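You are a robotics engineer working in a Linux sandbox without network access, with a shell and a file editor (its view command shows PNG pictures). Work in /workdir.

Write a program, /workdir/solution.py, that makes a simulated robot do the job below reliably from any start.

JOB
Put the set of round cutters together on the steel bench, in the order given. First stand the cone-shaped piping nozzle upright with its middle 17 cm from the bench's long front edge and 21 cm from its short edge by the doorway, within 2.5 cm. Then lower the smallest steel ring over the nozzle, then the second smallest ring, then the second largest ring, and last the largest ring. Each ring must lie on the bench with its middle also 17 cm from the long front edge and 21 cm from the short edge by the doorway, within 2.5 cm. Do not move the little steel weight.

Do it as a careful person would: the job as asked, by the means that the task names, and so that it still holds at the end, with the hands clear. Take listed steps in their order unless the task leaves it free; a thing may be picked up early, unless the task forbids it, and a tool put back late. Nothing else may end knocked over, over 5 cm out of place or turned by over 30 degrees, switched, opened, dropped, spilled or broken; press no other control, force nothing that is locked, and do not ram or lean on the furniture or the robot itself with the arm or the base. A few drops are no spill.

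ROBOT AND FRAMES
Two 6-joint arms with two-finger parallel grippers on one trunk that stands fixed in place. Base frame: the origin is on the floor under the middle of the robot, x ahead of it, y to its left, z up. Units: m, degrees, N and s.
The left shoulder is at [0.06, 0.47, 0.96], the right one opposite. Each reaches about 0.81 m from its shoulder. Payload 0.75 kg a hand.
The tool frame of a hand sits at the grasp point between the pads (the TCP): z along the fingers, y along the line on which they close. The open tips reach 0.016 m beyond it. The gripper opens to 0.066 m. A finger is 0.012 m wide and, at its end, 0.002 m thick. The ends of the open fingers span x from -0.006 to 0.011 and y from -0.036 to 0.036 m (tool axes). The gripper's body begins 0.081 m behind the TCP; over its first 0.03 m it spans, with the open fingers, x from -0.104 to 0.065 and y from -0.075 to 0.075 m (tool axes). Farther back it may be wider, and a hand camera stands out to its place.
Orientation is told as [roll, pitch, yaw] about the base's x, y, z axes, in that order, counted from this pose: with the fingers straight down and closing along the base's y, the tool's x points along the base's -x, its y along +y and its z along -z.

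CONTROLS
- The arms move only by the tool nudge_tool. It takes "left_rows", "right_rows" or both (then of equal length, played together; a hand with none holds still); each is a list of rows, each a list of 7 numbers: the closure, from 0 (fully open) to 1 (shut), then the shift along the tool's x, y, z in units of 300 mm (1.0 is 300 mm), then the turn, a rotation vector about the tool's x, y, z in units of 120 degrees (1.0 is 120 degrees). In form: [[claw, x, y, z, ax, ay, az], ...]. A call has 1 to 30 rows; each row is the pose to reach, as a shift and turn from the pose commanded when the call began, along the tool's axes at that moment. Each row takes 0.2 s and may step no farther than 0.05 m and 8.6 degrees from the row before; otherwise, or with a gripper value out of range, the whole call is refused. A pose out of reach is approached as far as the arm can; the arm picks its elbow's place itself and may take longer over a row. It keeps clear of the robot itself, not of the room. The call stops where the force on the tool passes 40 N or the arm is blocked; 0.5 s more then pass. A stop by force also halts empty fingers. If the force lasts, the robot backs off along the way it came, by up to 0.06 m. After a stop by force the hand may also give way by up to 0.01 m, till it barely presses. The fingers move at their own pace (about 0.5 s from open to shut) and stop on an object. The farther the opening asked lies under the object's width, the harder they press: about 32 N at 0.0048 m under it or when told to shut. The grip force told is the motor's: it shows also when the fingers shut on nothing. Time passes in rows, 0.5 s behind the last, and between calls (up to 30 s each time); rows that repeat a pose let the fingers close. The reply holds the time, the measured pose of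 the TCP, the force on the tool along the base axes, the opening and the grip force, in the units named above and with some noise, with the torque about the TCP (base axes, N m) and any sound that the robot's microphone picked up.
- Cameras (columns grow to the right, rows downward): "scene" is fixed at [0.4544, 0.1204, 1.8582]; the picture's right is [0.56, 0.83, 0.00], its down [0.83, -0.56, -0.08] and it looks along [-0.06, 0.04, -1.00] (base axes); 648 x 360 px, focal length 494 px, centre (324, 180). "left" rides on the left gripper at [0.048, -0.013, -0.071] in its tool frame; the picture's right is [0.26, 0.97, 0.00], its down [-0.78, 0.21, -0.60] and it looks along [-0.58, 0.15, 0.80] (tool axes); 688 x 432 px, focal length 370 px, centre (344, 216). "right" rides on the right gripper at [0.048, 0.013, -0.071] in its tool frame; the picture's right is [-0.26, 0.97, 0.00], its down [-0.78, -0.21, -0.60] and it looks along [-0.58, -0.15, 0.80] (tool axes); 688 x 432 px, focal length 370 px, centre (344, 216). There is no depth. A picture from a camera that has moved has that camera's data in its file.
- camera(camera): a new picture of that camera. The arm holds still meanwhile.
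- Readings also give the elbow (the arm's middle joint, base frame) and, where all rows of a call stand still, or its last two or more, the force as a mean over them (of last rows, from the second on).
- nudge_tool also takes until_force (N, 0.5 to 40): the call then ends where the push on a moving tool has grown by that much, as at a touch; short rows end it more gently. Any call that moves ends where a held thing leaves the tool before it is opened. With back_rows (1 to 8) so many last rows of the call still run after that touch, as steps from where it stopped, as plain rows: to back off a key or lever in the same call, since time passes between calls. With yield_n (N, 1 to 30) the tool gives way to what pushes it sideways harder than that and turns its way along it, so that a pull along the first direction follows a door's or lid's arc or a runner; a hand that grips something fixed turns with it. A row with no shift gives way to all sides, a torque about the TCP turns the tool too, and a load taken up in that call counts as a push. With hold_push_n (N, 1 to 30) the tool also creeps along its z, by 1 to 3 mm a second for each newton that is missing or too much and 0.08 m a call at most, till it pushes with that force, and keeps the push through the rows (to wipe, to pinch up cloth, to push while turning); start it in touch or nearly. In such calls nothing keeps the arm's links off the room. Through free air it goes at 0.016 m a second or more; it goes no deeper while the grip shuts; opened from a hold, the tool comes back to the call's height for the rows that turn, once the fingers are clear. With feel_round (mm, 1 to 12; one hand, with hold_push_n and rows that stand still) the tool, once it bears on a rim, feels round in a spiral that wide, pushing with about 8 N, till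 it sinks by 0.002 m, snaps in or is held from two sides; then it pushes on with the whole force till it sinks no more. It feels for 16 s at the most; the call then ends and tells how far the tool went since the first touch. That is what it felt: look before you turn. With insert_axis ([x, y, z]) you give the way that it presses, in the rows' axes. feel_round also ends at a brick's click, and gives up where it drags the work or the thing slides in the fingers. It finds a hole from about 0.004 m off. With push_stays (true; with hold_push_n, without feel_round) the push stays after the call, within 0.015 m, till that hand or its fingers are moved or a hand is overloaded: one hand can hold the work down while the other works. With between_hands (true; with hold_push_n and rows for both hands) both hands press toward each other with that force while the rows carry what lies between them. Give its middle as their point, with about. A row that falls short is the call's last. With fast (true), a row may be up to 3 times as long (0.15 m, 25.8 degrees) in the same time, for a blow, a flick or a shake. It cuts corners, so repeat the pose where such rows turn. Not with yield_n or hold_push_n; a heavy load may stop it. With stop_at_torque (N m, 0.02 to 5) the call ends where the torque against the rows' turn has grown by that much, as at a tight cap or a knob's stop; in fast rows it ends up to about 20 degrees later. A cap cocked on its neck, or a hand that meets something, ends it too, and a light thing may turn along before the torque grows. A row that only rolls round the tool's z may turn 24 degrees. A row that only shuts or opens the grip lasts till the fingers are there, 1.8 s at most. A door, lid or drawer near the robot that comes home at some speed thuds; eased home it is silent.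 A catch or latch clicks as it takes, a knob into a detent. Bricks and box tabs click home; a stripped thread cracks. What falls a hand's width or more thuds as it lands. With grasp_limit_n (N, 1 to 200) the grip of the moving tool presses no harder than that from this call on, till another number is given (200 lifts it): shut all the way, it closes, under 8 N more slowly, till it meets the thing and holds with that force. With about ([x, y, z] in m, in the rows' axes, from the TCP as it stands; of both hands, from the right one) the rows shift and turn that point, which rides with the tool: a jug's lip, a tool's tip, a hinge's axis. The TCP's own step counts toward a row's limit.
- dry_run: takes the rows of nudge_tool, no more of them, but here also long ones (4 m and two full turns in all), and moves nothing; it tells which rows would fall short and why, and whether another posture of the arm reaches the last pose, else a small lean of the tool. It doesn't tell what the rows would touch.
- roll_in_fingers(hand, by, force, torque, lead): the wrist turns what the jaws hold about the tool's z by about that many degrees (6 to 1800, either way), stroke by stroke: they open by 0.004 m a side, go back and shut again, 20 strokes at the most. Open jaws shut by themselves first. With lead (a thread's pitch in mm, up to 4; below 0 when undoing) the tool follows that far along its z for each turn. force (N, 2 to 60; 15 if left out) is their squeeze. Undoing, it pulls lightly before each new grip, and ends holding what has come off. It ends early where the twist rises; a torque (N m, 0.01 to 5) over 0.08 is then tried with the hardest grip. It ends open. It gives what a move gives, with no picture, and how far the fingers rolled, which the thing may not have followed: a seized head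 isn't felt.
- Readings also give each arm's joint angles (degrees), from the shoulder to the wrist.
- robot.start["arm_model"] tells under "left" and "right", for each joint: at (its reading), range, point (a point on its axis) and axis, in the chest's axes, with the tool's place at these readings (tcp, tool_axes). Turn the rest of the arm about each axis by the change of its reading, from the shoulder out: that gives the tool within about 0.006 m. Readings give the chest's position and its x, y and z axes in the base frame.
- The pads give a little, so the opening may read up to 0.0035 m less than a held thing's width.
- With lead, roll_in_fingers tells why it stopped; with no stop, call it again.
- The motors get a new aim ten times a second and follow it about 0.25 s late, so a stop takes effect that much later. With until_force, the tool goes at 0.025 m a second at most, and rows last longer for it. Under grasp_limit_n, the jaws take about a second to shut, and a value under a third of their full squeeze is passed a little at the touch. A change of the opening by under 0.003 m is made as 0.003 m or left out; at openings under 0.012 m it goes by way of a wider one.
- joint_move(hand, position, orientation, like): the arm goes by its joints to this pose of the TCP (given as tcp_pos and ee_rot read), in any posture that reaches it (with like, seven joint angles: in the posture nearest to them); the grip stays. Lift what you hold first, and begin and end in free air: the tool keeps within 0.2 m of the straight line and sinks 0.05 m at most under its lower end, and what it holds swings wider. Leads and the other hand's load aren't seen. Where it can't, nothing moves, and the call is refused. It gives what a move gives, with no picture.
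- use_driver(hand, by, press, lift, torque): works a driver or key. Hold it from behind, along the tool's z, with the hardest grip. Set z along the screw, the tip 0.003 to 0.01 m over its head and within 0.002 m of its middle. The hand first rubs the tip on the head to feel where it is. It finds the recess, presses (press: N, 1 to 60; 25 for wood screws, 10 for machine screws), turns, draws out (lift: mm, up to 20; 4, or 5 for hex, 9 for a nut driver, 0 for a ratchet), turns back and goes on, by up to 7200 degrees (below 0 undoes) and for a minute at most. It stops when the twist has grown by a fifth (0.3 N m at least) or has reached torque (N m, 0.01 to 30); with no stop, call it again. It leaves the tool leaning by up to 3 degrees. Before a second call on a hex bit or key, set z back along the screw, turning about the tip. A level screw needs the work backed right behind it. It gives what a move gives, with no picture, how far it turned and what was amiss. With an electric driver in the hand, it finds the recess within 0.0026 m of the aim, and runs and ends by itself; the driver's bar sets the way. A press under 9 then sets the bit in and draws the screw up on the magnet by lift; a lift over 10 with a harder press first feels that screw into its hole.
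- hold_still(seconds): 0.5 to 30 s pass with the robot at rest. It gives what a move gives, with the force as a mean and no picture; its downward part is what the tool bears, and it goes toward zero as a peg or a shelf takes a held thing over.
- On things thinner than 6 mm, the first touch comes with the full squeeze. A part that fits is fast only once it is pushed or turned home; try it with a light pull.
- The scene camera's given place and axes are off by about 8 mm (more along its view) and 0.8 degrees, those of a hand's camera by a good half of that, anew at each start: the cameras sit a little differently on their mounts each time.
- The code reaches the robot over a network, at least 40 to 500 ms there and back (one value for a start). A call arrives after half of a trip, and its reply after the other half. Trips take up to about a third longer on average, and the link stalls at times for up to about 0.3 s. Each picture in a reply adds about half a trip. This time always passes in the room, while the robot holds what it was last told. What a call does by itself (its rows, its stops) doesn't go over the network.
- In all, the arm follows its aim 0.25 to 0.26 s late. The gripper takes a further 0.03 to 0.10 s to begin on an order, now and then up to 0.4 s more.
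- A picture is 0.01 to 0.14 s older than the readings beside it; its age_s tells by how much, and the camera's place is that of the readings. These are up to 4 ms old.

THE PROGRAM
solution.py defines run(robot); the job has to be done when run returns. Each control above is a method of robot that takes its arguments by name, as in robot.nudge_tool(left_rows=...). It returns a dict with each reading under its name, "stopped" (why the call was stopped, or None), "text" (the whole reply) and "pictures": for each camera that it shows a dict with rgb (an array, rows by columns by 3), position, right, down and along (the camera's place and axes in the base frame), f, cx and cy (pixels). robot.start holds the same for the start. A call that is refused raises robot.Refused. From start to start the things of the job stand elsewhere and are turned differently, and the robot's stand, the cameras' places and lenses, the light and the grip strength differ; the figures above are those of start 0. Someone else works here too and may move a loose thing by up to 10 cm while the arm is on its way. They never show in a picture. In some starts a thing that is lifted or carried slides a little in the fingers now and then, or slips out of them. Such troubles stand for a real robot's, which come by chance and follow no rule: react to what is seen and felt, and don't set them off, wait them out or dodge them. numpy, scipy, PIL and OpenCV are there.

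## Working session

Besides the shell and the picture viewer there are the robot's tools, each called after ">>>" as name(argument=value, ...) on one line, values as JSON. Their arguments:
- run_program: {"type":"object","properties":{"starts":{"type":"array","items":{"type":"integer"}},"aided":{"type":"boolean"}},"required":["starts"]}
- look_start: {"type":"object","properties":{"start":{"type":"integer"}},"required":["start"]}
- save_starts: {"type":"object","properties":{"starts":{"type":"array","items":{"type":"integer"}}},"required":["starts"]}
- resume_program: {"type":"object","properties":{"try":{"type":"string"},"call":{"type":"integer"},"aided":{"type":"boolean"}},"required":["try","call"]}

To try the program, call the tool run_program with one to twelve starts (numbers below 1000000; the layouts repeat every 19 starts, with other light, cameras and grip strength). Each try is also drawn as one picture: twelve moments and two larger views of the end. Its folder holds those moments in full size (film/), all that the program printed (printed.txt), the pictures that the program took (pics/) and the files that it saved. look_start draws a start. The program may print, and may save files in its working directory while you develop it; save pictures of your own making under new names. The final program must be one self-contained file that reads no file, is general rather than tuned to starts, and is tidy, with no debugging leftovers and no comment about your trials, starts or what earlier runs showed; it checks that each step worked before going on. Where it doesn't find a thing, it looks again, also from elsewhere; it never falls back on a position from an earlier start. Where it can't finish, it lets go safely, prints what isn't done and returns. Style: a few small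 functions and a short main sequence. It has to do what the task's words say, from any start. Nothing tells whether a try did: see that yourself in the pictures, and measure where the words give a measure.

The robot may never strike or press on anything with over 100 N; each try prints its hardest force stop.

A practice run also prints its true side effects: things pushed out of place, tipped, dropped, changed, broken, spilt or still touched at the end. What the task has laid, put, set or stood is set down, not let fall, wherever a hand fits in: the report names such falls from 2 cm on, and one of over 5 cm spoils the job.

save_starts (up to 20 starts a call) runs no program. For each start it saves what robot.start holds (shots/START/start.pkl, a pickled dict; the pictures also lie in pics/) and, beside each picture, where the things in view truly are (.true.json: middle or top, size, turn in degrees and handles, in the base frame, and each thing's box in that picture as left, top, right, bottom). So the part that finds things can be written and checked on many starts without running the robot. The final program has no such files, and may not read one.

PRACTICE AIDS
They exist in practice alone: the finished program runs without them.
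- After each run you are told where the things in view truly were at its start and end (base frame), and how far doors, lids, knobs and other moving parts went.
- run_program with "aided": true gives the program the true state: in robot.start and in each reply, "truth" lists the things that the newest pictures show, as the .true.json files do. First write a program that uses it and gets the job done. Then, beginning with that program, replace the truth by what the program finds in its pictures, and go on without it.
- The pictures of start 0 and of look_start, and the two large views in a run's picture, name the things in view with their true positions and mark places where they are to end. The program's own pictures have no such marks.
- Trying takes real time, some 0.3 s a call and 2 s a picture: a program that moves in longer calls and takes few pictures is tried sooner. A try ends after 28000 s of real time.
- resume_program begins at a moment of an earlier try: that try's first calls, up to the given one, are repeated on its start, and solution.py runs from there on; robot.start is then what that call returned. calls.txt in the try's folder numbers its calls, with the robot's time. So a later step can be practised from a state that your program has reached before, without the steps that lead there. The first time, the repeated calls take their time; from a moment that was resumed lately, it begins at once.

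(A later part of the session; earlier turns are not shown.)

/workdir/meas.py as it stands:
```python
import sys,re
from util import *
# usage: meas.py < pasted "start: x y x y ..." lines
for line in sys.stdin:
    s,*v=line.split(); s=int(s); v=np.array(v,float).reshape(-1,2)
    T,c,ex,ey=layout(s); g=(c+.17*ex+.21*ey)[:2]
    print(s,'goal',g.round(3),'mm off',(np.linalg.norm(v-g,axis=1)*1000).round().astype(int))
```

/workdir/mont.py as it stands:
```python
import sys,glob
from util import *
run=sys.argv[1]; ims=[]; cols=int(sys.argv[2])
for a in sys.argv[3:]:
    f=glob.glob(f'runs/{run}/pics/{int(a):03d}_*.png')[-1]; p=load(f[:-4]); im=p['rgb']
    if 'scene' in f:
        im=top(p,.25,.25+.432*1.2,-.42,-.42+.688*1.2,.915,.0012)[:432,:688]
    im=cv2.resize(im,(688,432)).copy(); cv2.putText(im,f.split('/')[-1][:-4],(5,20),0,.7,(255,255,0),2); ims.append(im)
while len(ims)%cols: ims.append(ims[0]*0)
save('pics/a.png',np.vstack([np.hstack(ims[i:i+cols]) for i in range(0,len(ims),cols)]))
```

>>> run_program(starts=[83,84,85,86,87,88,89,90,91,92,93,94])

```text
start 83: the program ran to its end; ended at 646 s after 290 calls; force stops 0; side effects: none; picture: runs/042_start83/film.png
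truly, at the start (base frame, m): star piping nozzle middle [0.586, 0.319, 0.921], turned 99.0 degrees; main bench top [1.004, 0.368, 0.9], turned -45.0 degrees; pastry ring middle [0.513, 0.107, 0.915], turned 97.0 degrees; pastry ring middle [0.354, 0.099, 0.915], turned -45.0 degrees; pastry ring middle [0.438, 0.014, 0.915], turned -45.0 degrees; pastry ring middle [0.35, 0.011, 0.915], turned -45.0 degrees; bench scraper middle [0.556, -0.018, 0.911], turned -55.0 degrees
truly, at the end (base frame, m): star piping nozzle middle [0.449, 0.138, 0.921], turned 60.0 degrees; main bench top [1.004, 0.368, 0.9], turned -45.0 degrees; pastry ring middle [0.452, 0.136, 0.915], turned 100.0 degrees; pastry ring middle [0.451, 0.136, 0.915], turned -21.0 degrees; pastry ring middle [0.453, 0.135, 0.915], turned -20.0 degrees; pastry ring middle [0.454, 0.136, 0.915], turned -18.0 degrees
Trouble: the left arm stopped in row 5 (left hand): the held thing left the tool; the commanded pose is now the measured one
Trouble: the nest is not seen through the ring in the hand
Trouble: the nest is not seen through the ring in the hand
Done.

start 84: the program ran to its end; ended at 430 s after 190 calls; force stops 0; side effects: none; picture: runs/042_start84/film.png
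truly, at the start (base frame, m): star piping nozzle middle [0.459, 0.291, 0.921], turned 55.0 degrees; pastry ring middle [0.582, 0.24, 0.915], turned -3.0 degrees; pastry ring middle [0.344, 0.18, 0.915], turned -45.0 degrees; pastry ring middle [0.428, 0.095, 0.915], turned -45.0 degrees; pastry ring middle [0.34, 0.091, 0.915], turned -45.0 degrees; bench scraper middle [0.546, 0.063, 0.911], turned -55.0 degrees; test weight middle [0.612, 0.378, 0.913], turned -45.0 degrees
truly, at the end (base frame, m): star piping nozzle middle [0.477, 0.165, 0.921], turned 56.0 degrees; pastry ring middle [0.475, 0.166, 0.915], turned -36.0 degrees; pastry ring middle [0.474, 0.166, 0.915], turned -39.0 degrees; pastry ring middle [0.475, 0.166, 0.915], turned -34.0 degrees; pastry ring middle [0.476, 0.165, 0.915], turned -63.0 degrees; test weight middle [0.612, 0.378, 0.913], turned -45.0 degrees
Done.

start 85: the program ran to its end; ended at 400 s after 198 calls; force stops 0; side effects: none; picture: runs/042_start85/film.png
truly, at the start (base frame, m): star piping nozzle middle [0.535, -0.154, 0.921], turned 167.0 degrees; main bench top [0.97, -0.45, 0.9], turned -90.0 degrees; pastry ring middle [0.594, -0.215, 0.915], turned 175.0 degrees; pastry ring middle [0.339, -0.135, 0.915], turned 174.0 degrees; pastry ring middle [0.32, -0.237, 0.915], turned -90.0 degrees; pastry ring middle [0.231, -0.17, 0.915], turned -84.0 degrees; bench scraper middle [0.381, -0.343, 0.911], turned -100.0 degrees; dome bonbon mould middle [0.39, -0.547, 0.912], turned -180.0 degrees; mixing bowl middle [0.59, -0.397, 0.938], turned -180.0 degrees; rubber spatula middle [0.457, -0.696, 0.906], turned -176.0 degrees; pastry brush middle [0.28, -0.783, 1.325], turned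 90.0 degrees
truly, at the end (base frame, m): star piping nozzle middle [0.413, -0.218, 0.921], turned 165.0 degrees; pastry ring middle [0.415, -0.218, 0.915], turned 99.0 degrees; pastry ring middle [0.416, -0.218, 0.915], turned 171.0 degrees; pastry ring middle [0.416, -0.218, 0.915], turned -82.0 degrees; pastry ring middle [0.416, -0.218, 0.915], turned -92.0 degrees; bench scraper middle [0.381, -0.343, 0.911], turned -100.0 degrees; dome bonbon mould middle [0.39, -0.547, 0.912], turned -180.0 degrees; rubber spatula middle [0.457, -0.696, 0.906], turned -176.0 degrees; mixing bowl middle [0.59, -0.397, 0.938], turned -180.0 degrees; pastry brush middle [0.28, -0.783, 1.325], turned 90.0 degrees; turner middle [0.48, -0.782, 1.266], turned 90.0 degrees
Trouble: the nest is not seen through the ring in the hand
Done.

start 86: the program ran to its end; ended at 376 s after 181 calls; force stops 0; side effects: none; picture: runs/042_start86/film.png
truly, at the start (base frame, m): star piping nozzle middle [0.588, 0.328, 0.921], turned -178.0 degrees; pastry ring middle [0.61, 0.091, 0.915], turned 56.0 degrees; pastry ring middle [0.482, 0.077, 0.915], turned 51.0 degrees; pastry ring middle [0.53, -0.007, 0.915], turned -45.0 degrees; pastry ring middle [0.442, -0.011, 0.915], turned -45.0 degrees; bench scraper middle [0.648, -0.039, 0.911], turned -55.0 degrees; test weight middle [0.714, 0.276, 0.913], turned -45.0 degrees
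truly, at the end (base frame, m): star piping nozzle middle [0.521, 0.128, 0.921], turned 151.0 degrees; pastry ring middle [0.519, 0.126, 0.915], turned 16.0 degrees; pastry ring middle [0.518, 0.126, 0.915], turned 28.0 degrees; pastry ring middle [0.516, 0.126, 0.915], turned -45.0 degrees; pastry ring middle [0.515, 0.126, 0.915], turned -10.0 degrees
Done.

start 87: the program ran to its end; ended at 446 s after 197 calls; force stops 0; side effects: none; picture: runs/042_start87/film.png
truly, at the start (base frame, m): star piping nozzle middle [0.52, 0.252, 0.921], turned 101.0 degrees; pastry ring middle [0.652, 0.185, 0.915], turned -91.0 degrees; pastry ring middle [0.445, 0.106, 0.915], turned -128.0 degrees; pastry ring middle [0.502, 0.021, 0.915], turned -45.0 degrees; pastry ring middle [0.399, 0.0, 0.915], turned 142.0 degrees; bench scraper middle [0.62, -0.011, 0.911], turned -55.0 degrees
truly, at the end (base frame, m): star piping nozzle middle [0.546, 0.09, 0.921], turned 91.0 degrees; pastry ring middle [0.55, 0.088, 0.915], turned -127.0 degrees; pastry ring middle [0.551, 0.087, 0.915], turned -139.0 degrees; pastry ring middle [0.551, 0.086, 0.915], turned 3.0 degrees; pastry ring middle [0.552, 0.084, 0.915], turned 147.0 degrees
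Trouble: the left arm stopped in row 5 (left hand): the held thing left the tool; the commanded pose is now the measured one
Done.

start 88: the program ran to its end; ended at 462 s after 221 calls; force stops 0; side effects: none; picture: runs/042_start88/film.png
truly, at the start (base frame, m): star piping nozzle middle [0.525, 0.229, 0.921], turned -152.0 degrees; pastry ring middle [0.607, 0.177, 0.915], turned -43.0 degrees; pastry ring middle [0.409, 0.146, 0.915], turned 66.0 degrees; pastry ring middle [0.489, 0.035, 0.915], turned -45.0 degrees; pastry ring middle [0.4, 0.031, 0.915], turned -45.0 degrees; test weight middle [0.672, 0.318, 0.913], turned -45.0 degrees; bench scraper middle [0.607, 0.003, 0.911], turned -55.0 degrees
truly, at the end (base frame, m): star piping nozzle middle [0.484, 0.169, 0.921], turned -152.0 degrees; pastry ring middle [0.484, 0.168, 0.915], turned -23.0 degrees; pastry ring middle [0.485, 0.168, 0.915], turned 60.0 degrees; pastry ring middle [0.485, 0.167, 0.915], turned -18.0 degrees; pastry ring middle [0.486, 0.167, 0.915], turned -23.0 degrees
Trouble: the 74 mm ring is no longer where it was
Done.

start 89: the program ran to its end; ended at 340 s after 166 calls; force stops 0; side effects: pastry ring was let fall 2 cm into its place; picture: runs/042_start89/film.png
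truly, at the start (base frame, m): star piping nozzle middle [0.468, -0.152, 0.921], turned -109.0 degrees; pastry ring middle [0.483, -0.268, 0.915], turned -27.0 degrees; pastry ring middle [0.338, -0.189, 0.915], turned -106.0 degrees; pastry ring middle [0.32, -0.291, 0.915], turned -90.0 degrees; pastry ring middle [0.255, -0.231, 0.915], turned -90.0 degrees; bench scraper middle [0.381, -0.397, 0.911], turned -100.0 degrees; dome bonbon mould middle [0.39, -0.601, 0.912], turned 180.0 degrees; mixing bowl middle [0.59, -0.451, 0.938], turned 180.0 degrees
truly, at the end (base frame, m): star piping nozzle middle [0.413, -0.264, 0.921], turned -112.0 degrees; pastry ring middle [0.412, -0.262, 0.915], turned 9.0 degrees; pastry ring middle [0.411, -0.261, 0.915], turned -107.0 degrees; pastry ring middle [0.411, -0.26, 0.915], turned -65.0 degrees; pastry ring middle [0.411, -0.26, 0.915], turned -92.0 degrees; bench scraper middle [0.381, -0.397, 0.911], turned -100.0 degrees; dome bonbon mould middle [0.39, -0.601, 0.912], turned 180.0 degrees; mixing bowl middle [0.59, -0.451, 0.938], turned 180.0 degrees; rubber spatula middle [0.457, -0.75, 0.906], turned -176.0 degrees
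Done.

start 90: the program ran to its end; ended at 436 s after 106 calls; force stops 0; side effects: none; picture: runs/042_start90/film.png
truly, at the start (base frame, m): star piping nozzle middle [0.693, 0.102, 0.921], turned 112.0 degrees; main bench top [1.07, -0.25, 0.9], turned -90.0 degrees; pastry ring middle [0.662, -0.124, 0.915], turned -73.0 degrees; pastry ring middle [0.437, -0.015, 0.915], turned -164.0 degrees; pastry ring middle [0.42, -0.11, 0.915], turned -90.0 degrees; pastry ring middle [0.33, -0.067, 0.915], turned 5.0 degrees; bench scraper middle [0.481, -0.216, 0.911], turned -100.0 degrees; dome bonbon mould middle [0.49, -0.42, 0.912], turned 180.0 degrees
truly, at the end (base frame, m): star piping nozzle middle [0.582, 0.034, 0.921], turned 112.0 degrees; main bench top [1.07, -0.25, 0.9], turned -90.0 degrees; pastry ring middle [0.662, -0.124, 0.915], turned -73.0 degrees; pastry ring middle [0.437, -0.015, 0.915], turned -164.0 degrees; pastry ring middle [0.42, -0.11, 0.915], turned -90.0 degrees; pastry ring middle [0.33, -0.067, 0.915], turned 5.0 degrees; dome bonbon mould middle [0.49, -0.42, 0.912], turned 180.0 degrees; bench scraper middle [0.481, -0.216, 0.911], turned -100.0 degrees; rubber spatula middle [0.557, -0.569, 0.906], turned -176.0 degrees
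Trouble: the cameras differ on the place of the nozzle; looking again
Trouble: the cameras differ on the place of the nozzle; looking again
Trouble: the cameras differ on the place of the nozzle; looking again
Trouble: the cameras differ on the place of the nozzle; looking again
Trouble: the cameras differ on the place of the nozzle; looking again
Trouble: the cameras differ on the place of the nozzle; looking again
Trouble: the cameras differ on the place of the nozzle; looking again
Trouble: the cameras differ on the place of the nozzle; looking again
Trouble: the cameras differ on the place of the nozzle; looking again
Trouble: the cameras differ on the place of the nozzle; looking again
Trouble: the cameras differ on the place of the nozzle; looking again
Trouble: the cameras differ on the place of the nozzle; looking again
Trouble: the cameras differ on the place of the nozzle; looking again
Trouble: the cameras differ on the place of the nozzle; looking again
Trouble: the cameras differ on the place of the nozzle; looking again
Trouble: the cameras differ on the place of the nozzle; looking again
Trouble: the cameras differ on the place of the nozzle; looking again
Trouble: the cameras differ on the place of the nozzle; looking again
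Trouble: the nozzle is no longer where it was
Not done. Not seen in place: nozzle, 44 mm ring, 54 mm ring, 64 mm ring, 74 mm ring.

start 91: the program ran to its end; ended at 535 s after 259 calls; force stops 0; side effects: none; picture: runs/042_start91/film.png
truly, at the start (base frame, m): star piping nozzle middle [0.407, 0.465, 0.921], turned -124.0 degrees; pastry ring middle [0.586, 0.428, 0.915], turned -63.0 degrees; pastry ring middle [0.464, 0.17, 0.915], turned 0.0 degrees; pastry ring middle [0.584, 0.17, 0.915], turned 0.0 degrees; pastry ring middle [0.524, 0.105, 0.915], turned 0.0 degrees; test weight middle [0.514, 0.5, 0.913], turned 0.0 degrees
truly, at the end (base frame, m): star piping nozzle middle [0.476, 0.263, 0.921], turned -122.0 degrees; pastry ring middle [0.477, 0.269, 0.915], turned -56.0 degrees; pastry ring middle [0.478, 0.27, 0.915], turned -29.0 degrees; pastry ring middle [0.477, 0.271, 0.915], turned 42.0 degrees; pastry ring middle [0.476, 0.27, 0.915], turned 38.0 degrees; test weight middle [0.514, 0.5, 0.913], turned 0.0 degrees
Trouble: the 74 mm ring does not go over the 64 mm ring
Done.

start 92: the program ran to its end; ended at 417 s after 169 calls; force stops 0; side effects: none; picture: runs/042_start92/film.png
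truly, at the start (base frame, m): star piping nozzle middle [0.54, 0.332, 0.921], turned -115.0 degrees; pastry ring middle [0.635, 0.242, 0.915], turned 17.0 degrees; pastry ring middle [0.414, 0.202, 0.915], turned -129.0 degrees; pastry ring middle [0.496, 0.098, 0.915], turned -45.0 degrees; pastry ring middle [0.408, 0.094, 0.915], turned -45.0 degrees; test weight middle [0.68, 0.38, 0.913], turned -45.0 degrees; bench scraper middle [0.614, 0.066, 0.911], turned -55.0 degrees
truly, at the end (base frame, m): star piping nozzle middle [0.553, 0.172, 0.921], turned -125.0 degrees; pastry ring middle [0.554, 0.173, 0.915], turned 7.0 degrees; pastry ring middle [0.555, 0.173, 0.915], turned -138.0 degrees; pastry ring middle [0.556, 0.172, 0.915], turned -32.0 degrees; pastry ring middle [0.556, 0.173, 0.915], turned -34.0 degrees
Done.

start 93: the program ran to its end; ended at 1049 s after 350 calls; force stops 0; side effects: none; picture: runs/042_start93/film.png
truly, at the start (base frame, m): star piping nozzle middle [0.499, 0.256, 0.921], turned -15.0 degrees; pastry ring middle [0.63, 0.264, 0.915], turned -166.0 degrees; pastry ring middle [0.402, 0.134, 0.915], turned -15.0 degrees; pastry ring middle [0.465, 0.059, 0.915], turned -45.0 degrees; pastry ring middle [0.373, 0.029, 0.915], turned 149.0 degrees; bench scraper middle [0.582, 0.027, 0.911], turned -55.0 degrees
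truly, at the end (base frame, m): star piping nozzle middle [0.515, 0.129, 0.921], turned -18.0 degrees; pastry ring middle [0.518, 0.129, 0.915], turned 152.0 degrees; pastry ring middle [0.518, 0.128, 0.915], turned -26.0 degrees; pastry ring middle [0.517, 0.128, 0.915], turned -28.0 degrees; pastry ring middle [0.517, 0.128, 0.915], turned 160.0 degrees
Trouble: the nozzle is no longer where it was
Trouble: the nozzle is no longer where it was
Trouble: the nozzle is not where it seemed to be
Trouble: the nozzle is no longer where it was
Trouble: the nozzle is no longer where it was
Trouble: the nozzle is not where it seemed to be
Trouble: the nozzle is not where it seemed to be
Trouble: the nozzle is out of reach
Trouble: the nozzle is out of reach
Trouble: the nozzle is not where it seemed to be
Trouble: the nozzle is not where it seemed to be
Trouble: the nozzle is not where it seemed to be
Trouble: the nozzle is no longer where it was
Trouble: the nozzle is not where it seemed to be
Trouble: the nozzle is not where it seemed to be
Trouble: the nozzle is no longer where it was
Trouble: the nozzle is not where it seemed to be
Done.

start 94: the program ran to its end; ended at 345 s after 166 calls; force stops 0; side effects: none; picture: runs/042_start94/film.png
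truly, at the start (base frame, m): star piping nozzle middle [0.588, 0.322, 0.921], turned -35.0 degrees; pastry ring middle [0.651, 0.235, 0.915], turned -70.0 degrees; pastry ring middle [0.434, 0.157, 0.915], turned 158.0 degrees; pastry ring middle [0.508, 0.055, 0.915], turned -45.0 degrees; pastry ring middle [0.419, 0.052, 0.915], turned -45.0 degrees; bench scraper middle [0.626, 0.023, 0.911], turned -55.0 degrees; test weight middle [0.692, 0.338, 0.913], turned -45.0 degrees
truly, at the end (base frame, m): star piping nozzle middle [0.556, 0.173, 0.921], turned -46.0 degrees; pastry ring middle [0.556, 0.171, 0.915], turned -83.0 degrees; pastry ring middle [0.556, 0.171, 0.915], turned 168.0 degrees; pastry ring middle [0.557, 0.171, 0.915], turned -30.0 degrees; pastry ring middle [0.557, 0.171, 0.915], turned -20.0 degrees
Done.
```

```bash
cd /workdir; export OMP_NUM_THREADS=1 OPENBLAS_NUM_THREADS=1; python meas.py <<'E'
83 0.449 0.138 0.452 0.136 0.451 0.136 0.453 0.135 0.454 0.136
84 0.477 0.165 0.475 0.166 0.474 0.166 0.475 0.166 0.476 0.165
85 0.413 -0.218 0.415 -0.218 0.416 -0.218 0.416 -0.218 0.416 -0.218
86 0.521 0.128 0.519 0.126 0.518 0.126 0.516 0.126 0.515 0.126
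87 0.546 0.09 0.55 0.088 0.551 0.087 0.551 0.086 0.552 0.084
88 0.484 0.169 0.484 0.168 0.485 0.168 0.485 0.167 0.486 0.167
89 0.413 -0.264 0.412 -0.262 0.411 -0.261 0.411 -0.26 0.411 -0.26
91 0.476 0.263 0.477 0.269 0.478 0.27 0.477 0.271 0.476 0.27
92 0.553 0.172 0.554 0.173 0.555 0.173 0.556 0.172 0.556 0.173
93 0.515 0.129 0.518 0.129 0.518 0.128 0.517 0.128 0.517 0.128
94 0.556 0.173 0.556 0.171 0.556 0.171 0.557 0.171 0.557 0.171
E
ls runs/042_start90/pics | grep png | tr '\n' ' '; echo; ls runs/042_start93/pics | grep png | tr '\n' ' '
```

```text
83 goal [0.446 0.134] mm off [5 7 6 7 8]
84 goal [0.481 0.169] mm off [6 7 7 7 6]
85 goal [ 0.41 -0.22] mm off [4 5 6 6 6]
86 goal [0.517 0.134] mm off [8 9 8 8 8]
87 goal [0.552 0.099] mm off [11 11 12 13 15]
88 goal [0.481 0.169] mm off [3 4 4 5 6]
89 goal [ 0.41 -0.27] mm off [ 7  8  9 10 10]
91 goal [0.47 0.26] mm off [ 7 11 13 13 12]
92 goal [0.552 0.169] mm off [3 4 5 5 6]
93 goal [0.517 0.134] mm off [6 5 6 6 6]
94 goal [0.552 0.169] mm off [6 5 5 6 6]
000_left.png 000_right.png 000_scene.png 003_scene.png 006_left.png 011_left.png 017_left.png 030_scene.png 033_right.png 036_scene.png 039_left.png 042_scene.png 045_right.png 048_scene.png 051_left.png 053_scene.png 056_right.png 058_scene.png 061_left.png 063_scene.png 066_right.png 068_scene.png 071_left.png 073_scene.png 076_right.png 078_scene.png 080_left.png 083_scene.png 086_right.png 088_scene.png 090_left.png 093_scene.png 096_right.png 098_scene.png 100_left.png 103_scene.png 105_right.png 108_scene.png 110_left.png 113_scene.png 115_right.png 118_scene.png 120_left.png 123_scene.png 125_left.png 130_left.png 
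000_left.png 000_right.png 000_scene.png 003_scene.png 006_left.png 009_left.png 014_left.png 021_scene.png 024_left.png 027_left.png 030_left.png 035_left.png 042_scene.png 045_left.png 047_left.png 050_scene.png 053_left.png 056_left.png 058_left.png 061_left.png 065_left.png 071_scene.png 073_left.png 076_left.png 079_left.png 083_left.png 089_scene.png 091_left.png 094_left.png 097_left.png 099_left.png 102_scene.png 105_left.png 107_left.png 109_scene.png 111_left.png 114_scene.png 115_scene.png 117_left.png 120_left.png 122_scene.png 124_left.png 126_left.png 128_scene.png 130_left.png 132_left.png 134_scene.png 136_left.png 138_left.png 140_left.png 145_left.png 150_scene.png 152_left.png 154_left.png 156_scene.png 158_left.png 160_left.png 162_scene.png 164_left.png 166_left.png 170_left.png 176_scene.png 179_left.png 181_left.png 184_scene.png 186_left.png 190_left.png 195_left.png 205_scene.png 208_left.png 210_left.png 214_left.png 223_left.png 225_left.png 228_left.png 233_left.png 242_left.png 244_scene.png 246_left.png 248_left.png 252_left.png 260_left.png 262_left.png 267_left.png 273_left.png 281_left.png 283_scene.png 286_left.png 288_left.png 292_left.png 297_left.png 299_left.png 304_left.png 309_left.png 312_left.png 317_left.png 322_left.png 325_scene.png 328_left.png 330_left.png 334_left.png 339_left.png 341_left.png 345_left.png 353_left.png 357_left.png 360_left.png 365_left.png 370_left.png 375_left.png 379_scene.png 382_left.png 
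```

View /workdir/runs/042_start90/film.png

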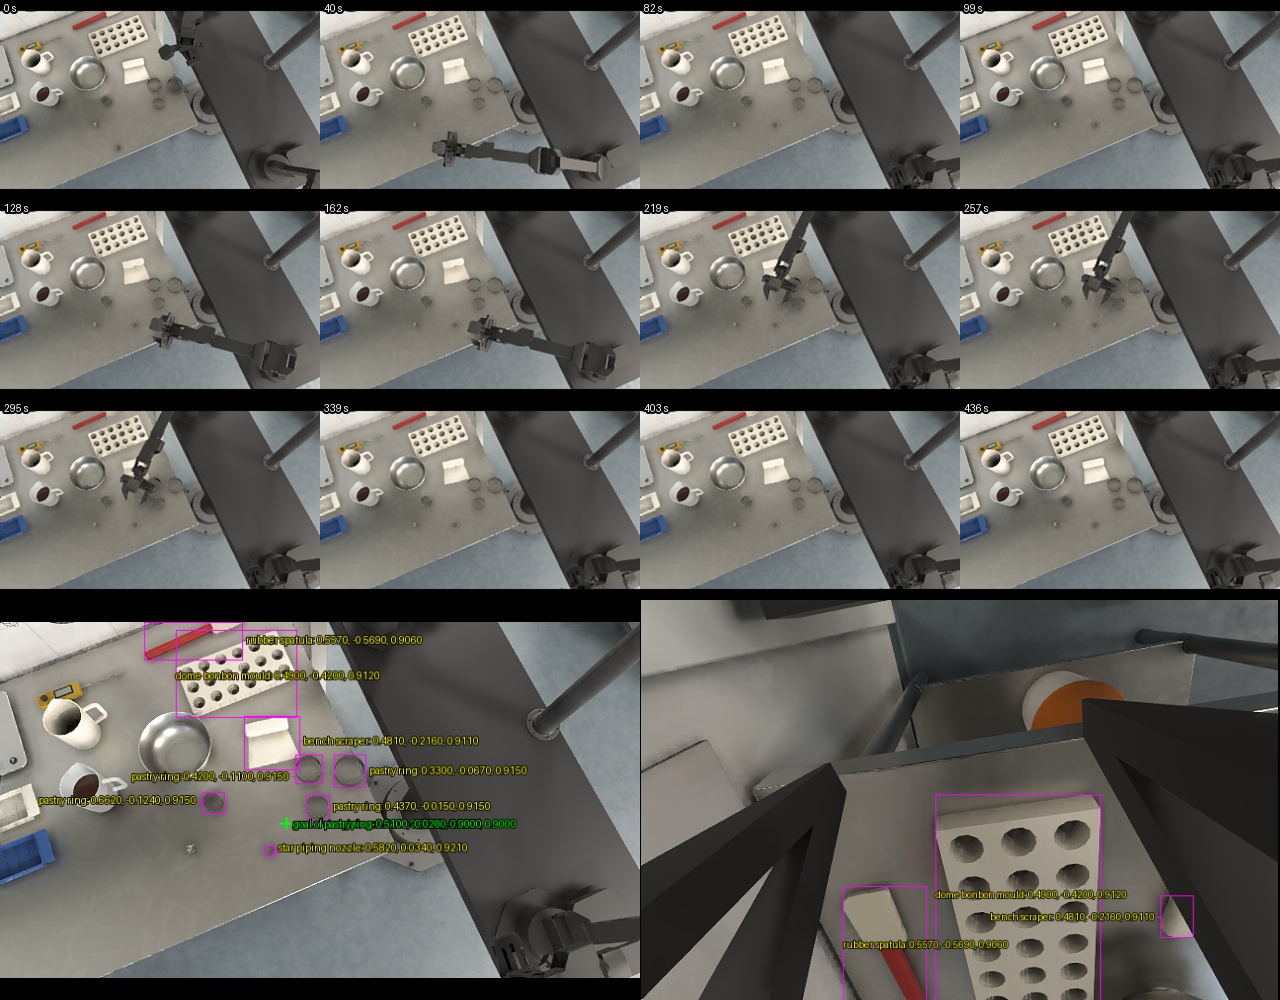

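```bash
cd /workdir; export OMP_NUM_THREADS=1 OPENBLAS_NUM_THREADS=1; python mont.py 042_start90 2 33 39 45 51 125 130; cp pics/a.png pics/b.png; python mont.py 042_start93 3 6 9 14 24 27 30 35 45 47
```

```text
(no output)
```

View /workdir/pics/b.png

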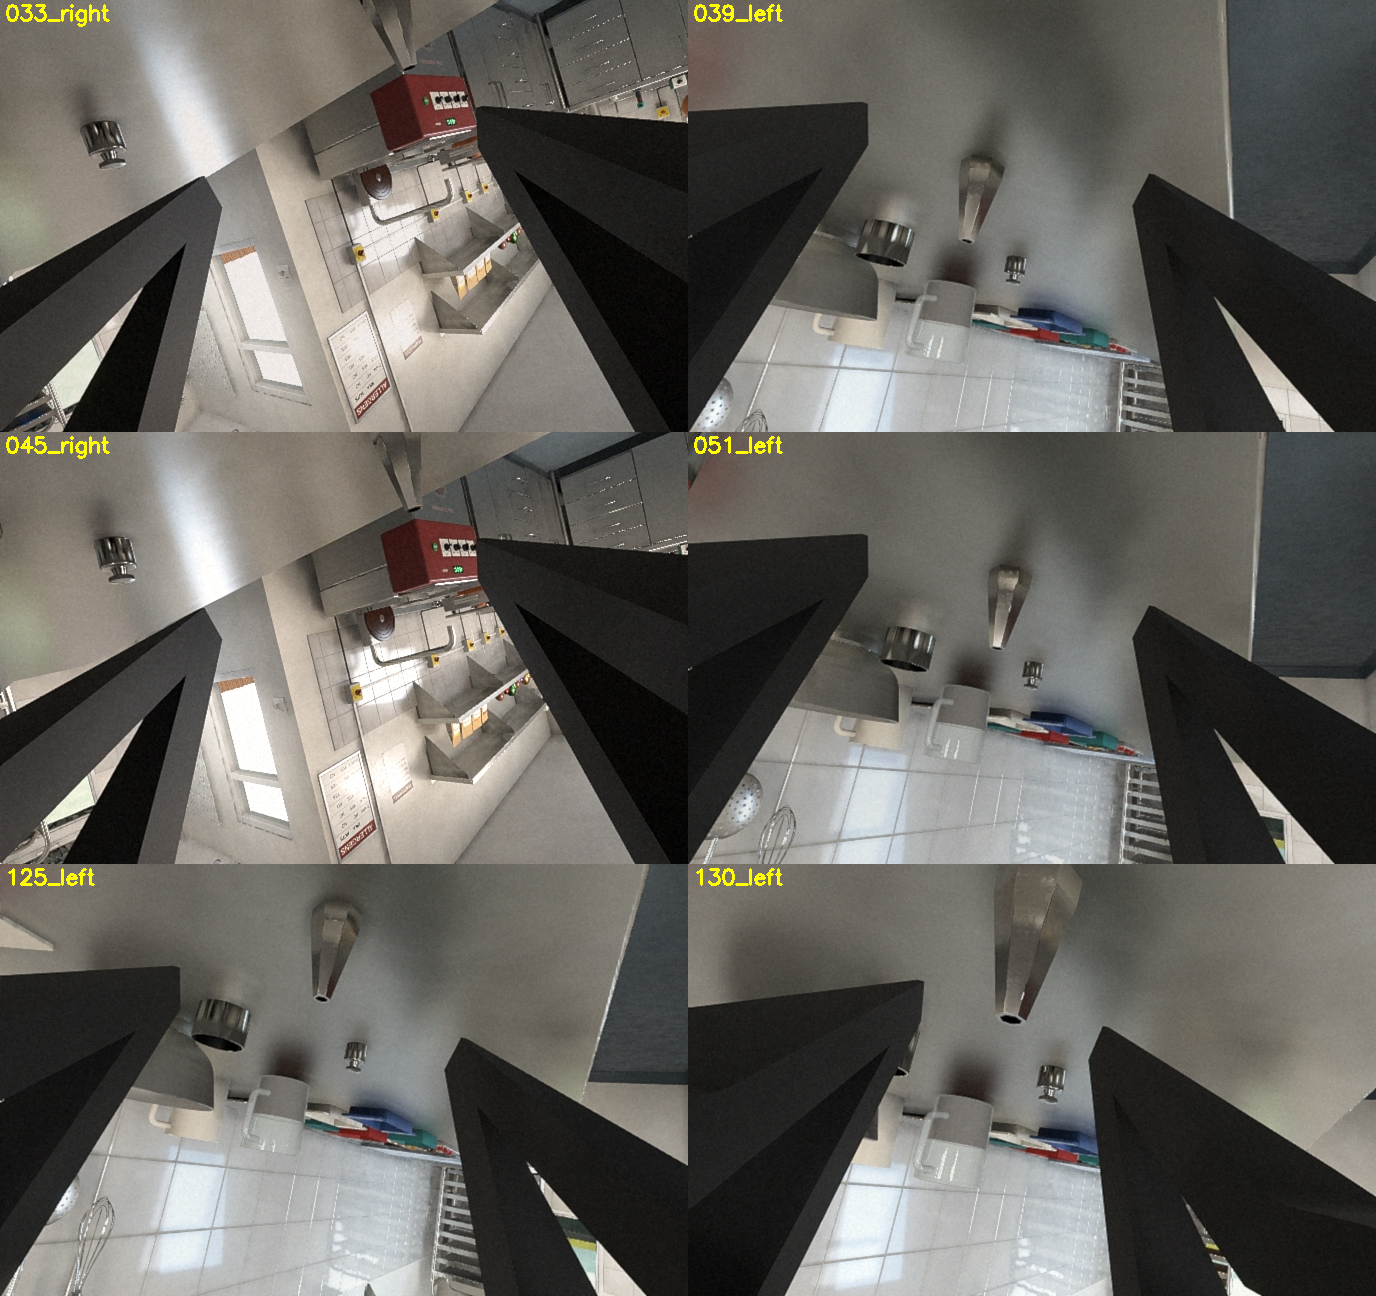

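View /workdir/pics/a.png

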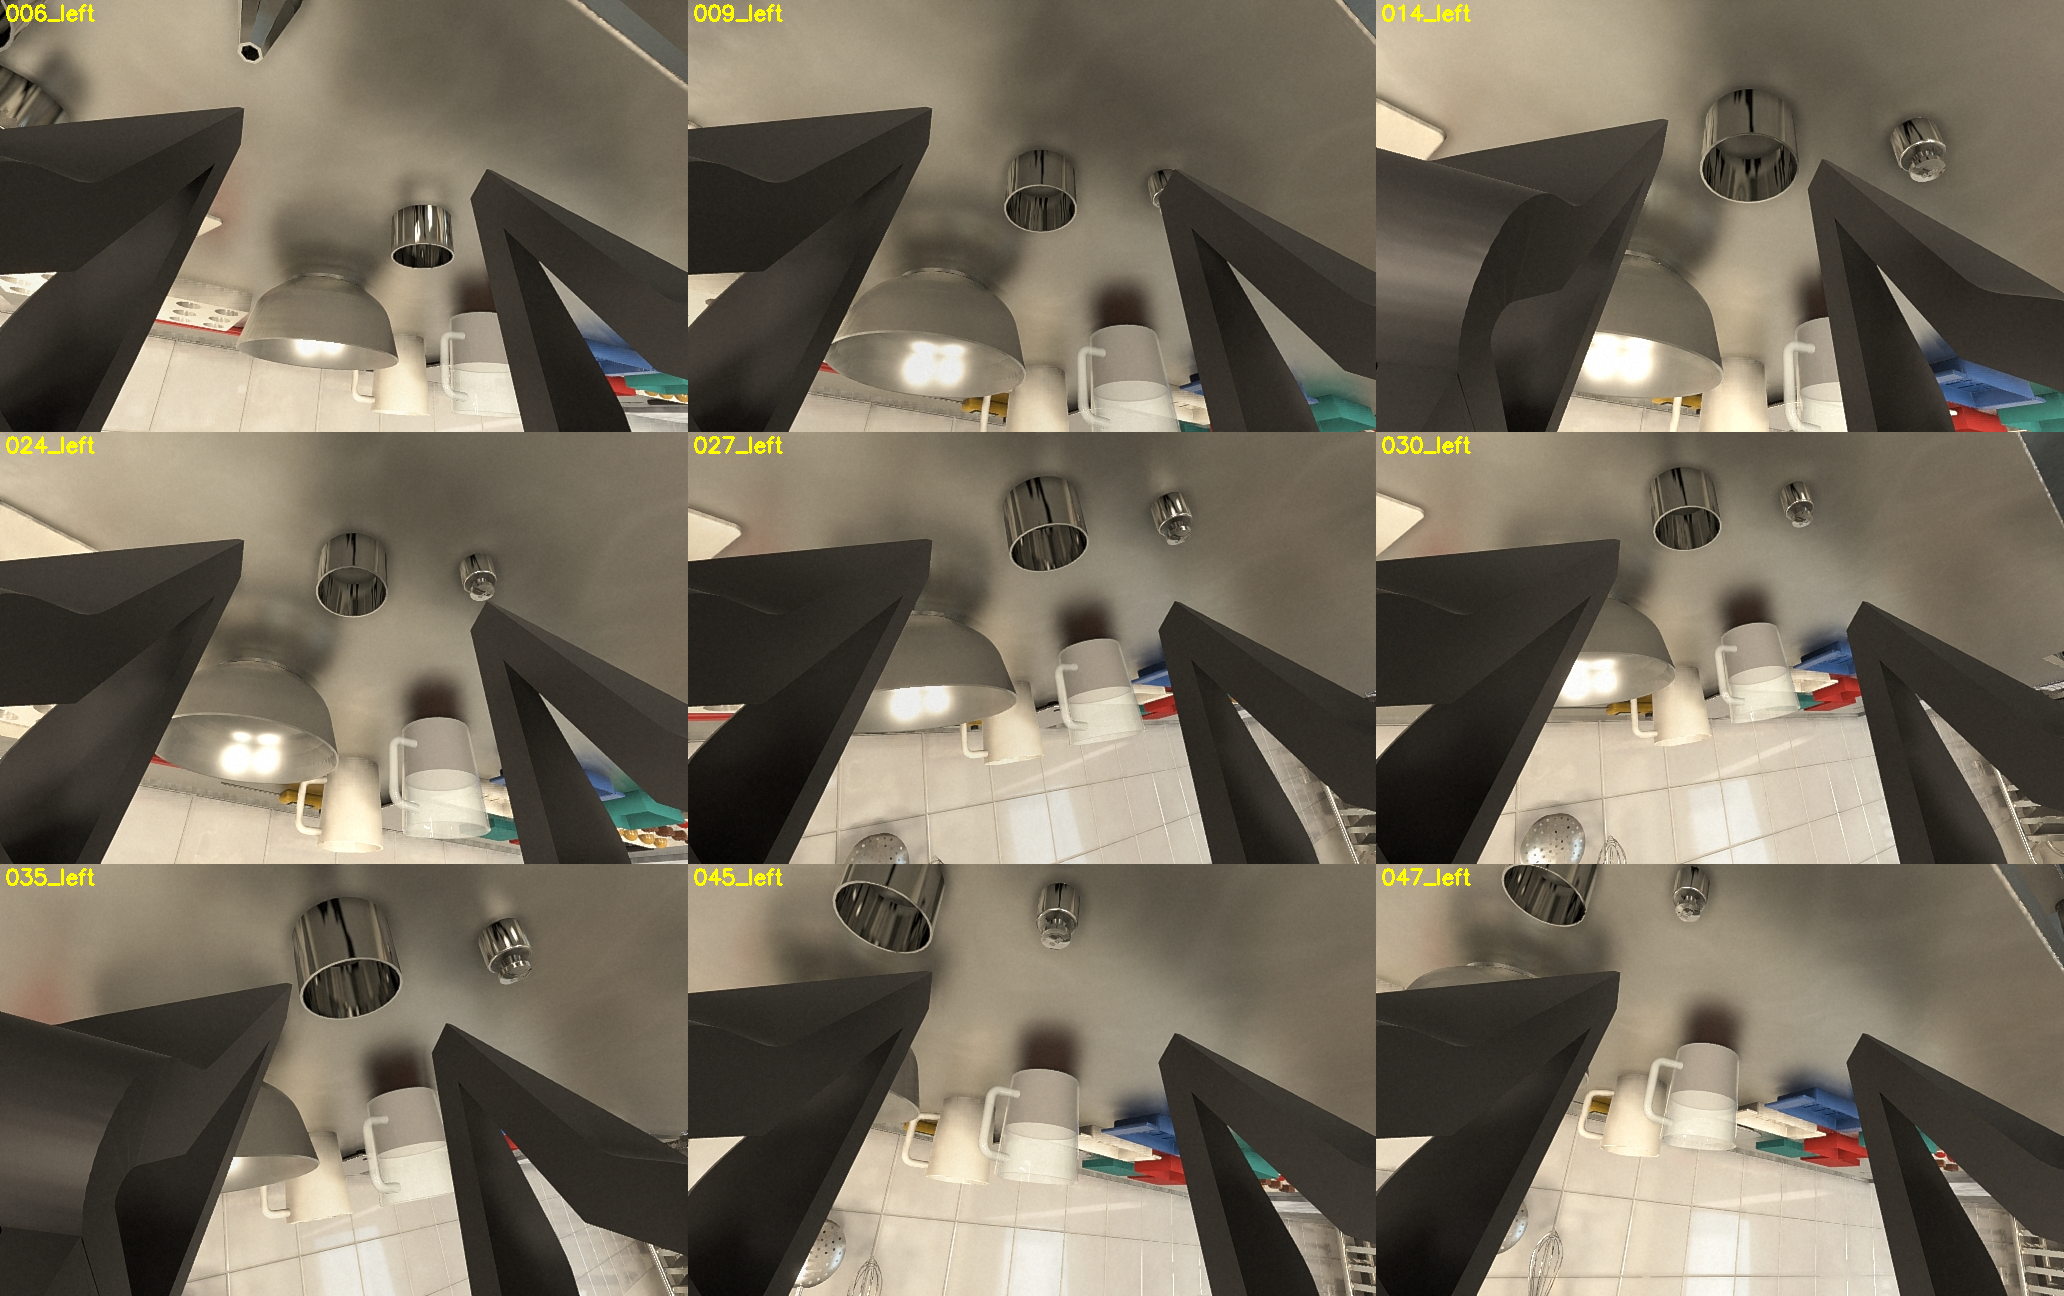

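>>> save_starts(starts=[83,85,89,90,91,93])

```text
shots/83: start.pkl, pics/000_scene.true.json, pics/000_right.true.json, pics/000_left.true.json
shots/85: start.pkl, pics/000_scene.true.json, pics/000_right.true.json, pics/000_left.true.json
shots/89: start.pkl, pics/000_scene.true.json, pics/000_right.true.json, pics/000_left.true.json
shots/90: start.pkl, pics/000_scene.true.json, pics/000_right.true.json, pics/000_left.true.json
shots/91: start.pkl, pics/000_scene.true.json, pics/000_right.true.json, pics/000_left.true.json
shots/93: start.pkl, pics/000_scene.true.json, pics/000_right.true.json, pics/000_left.true.json
```

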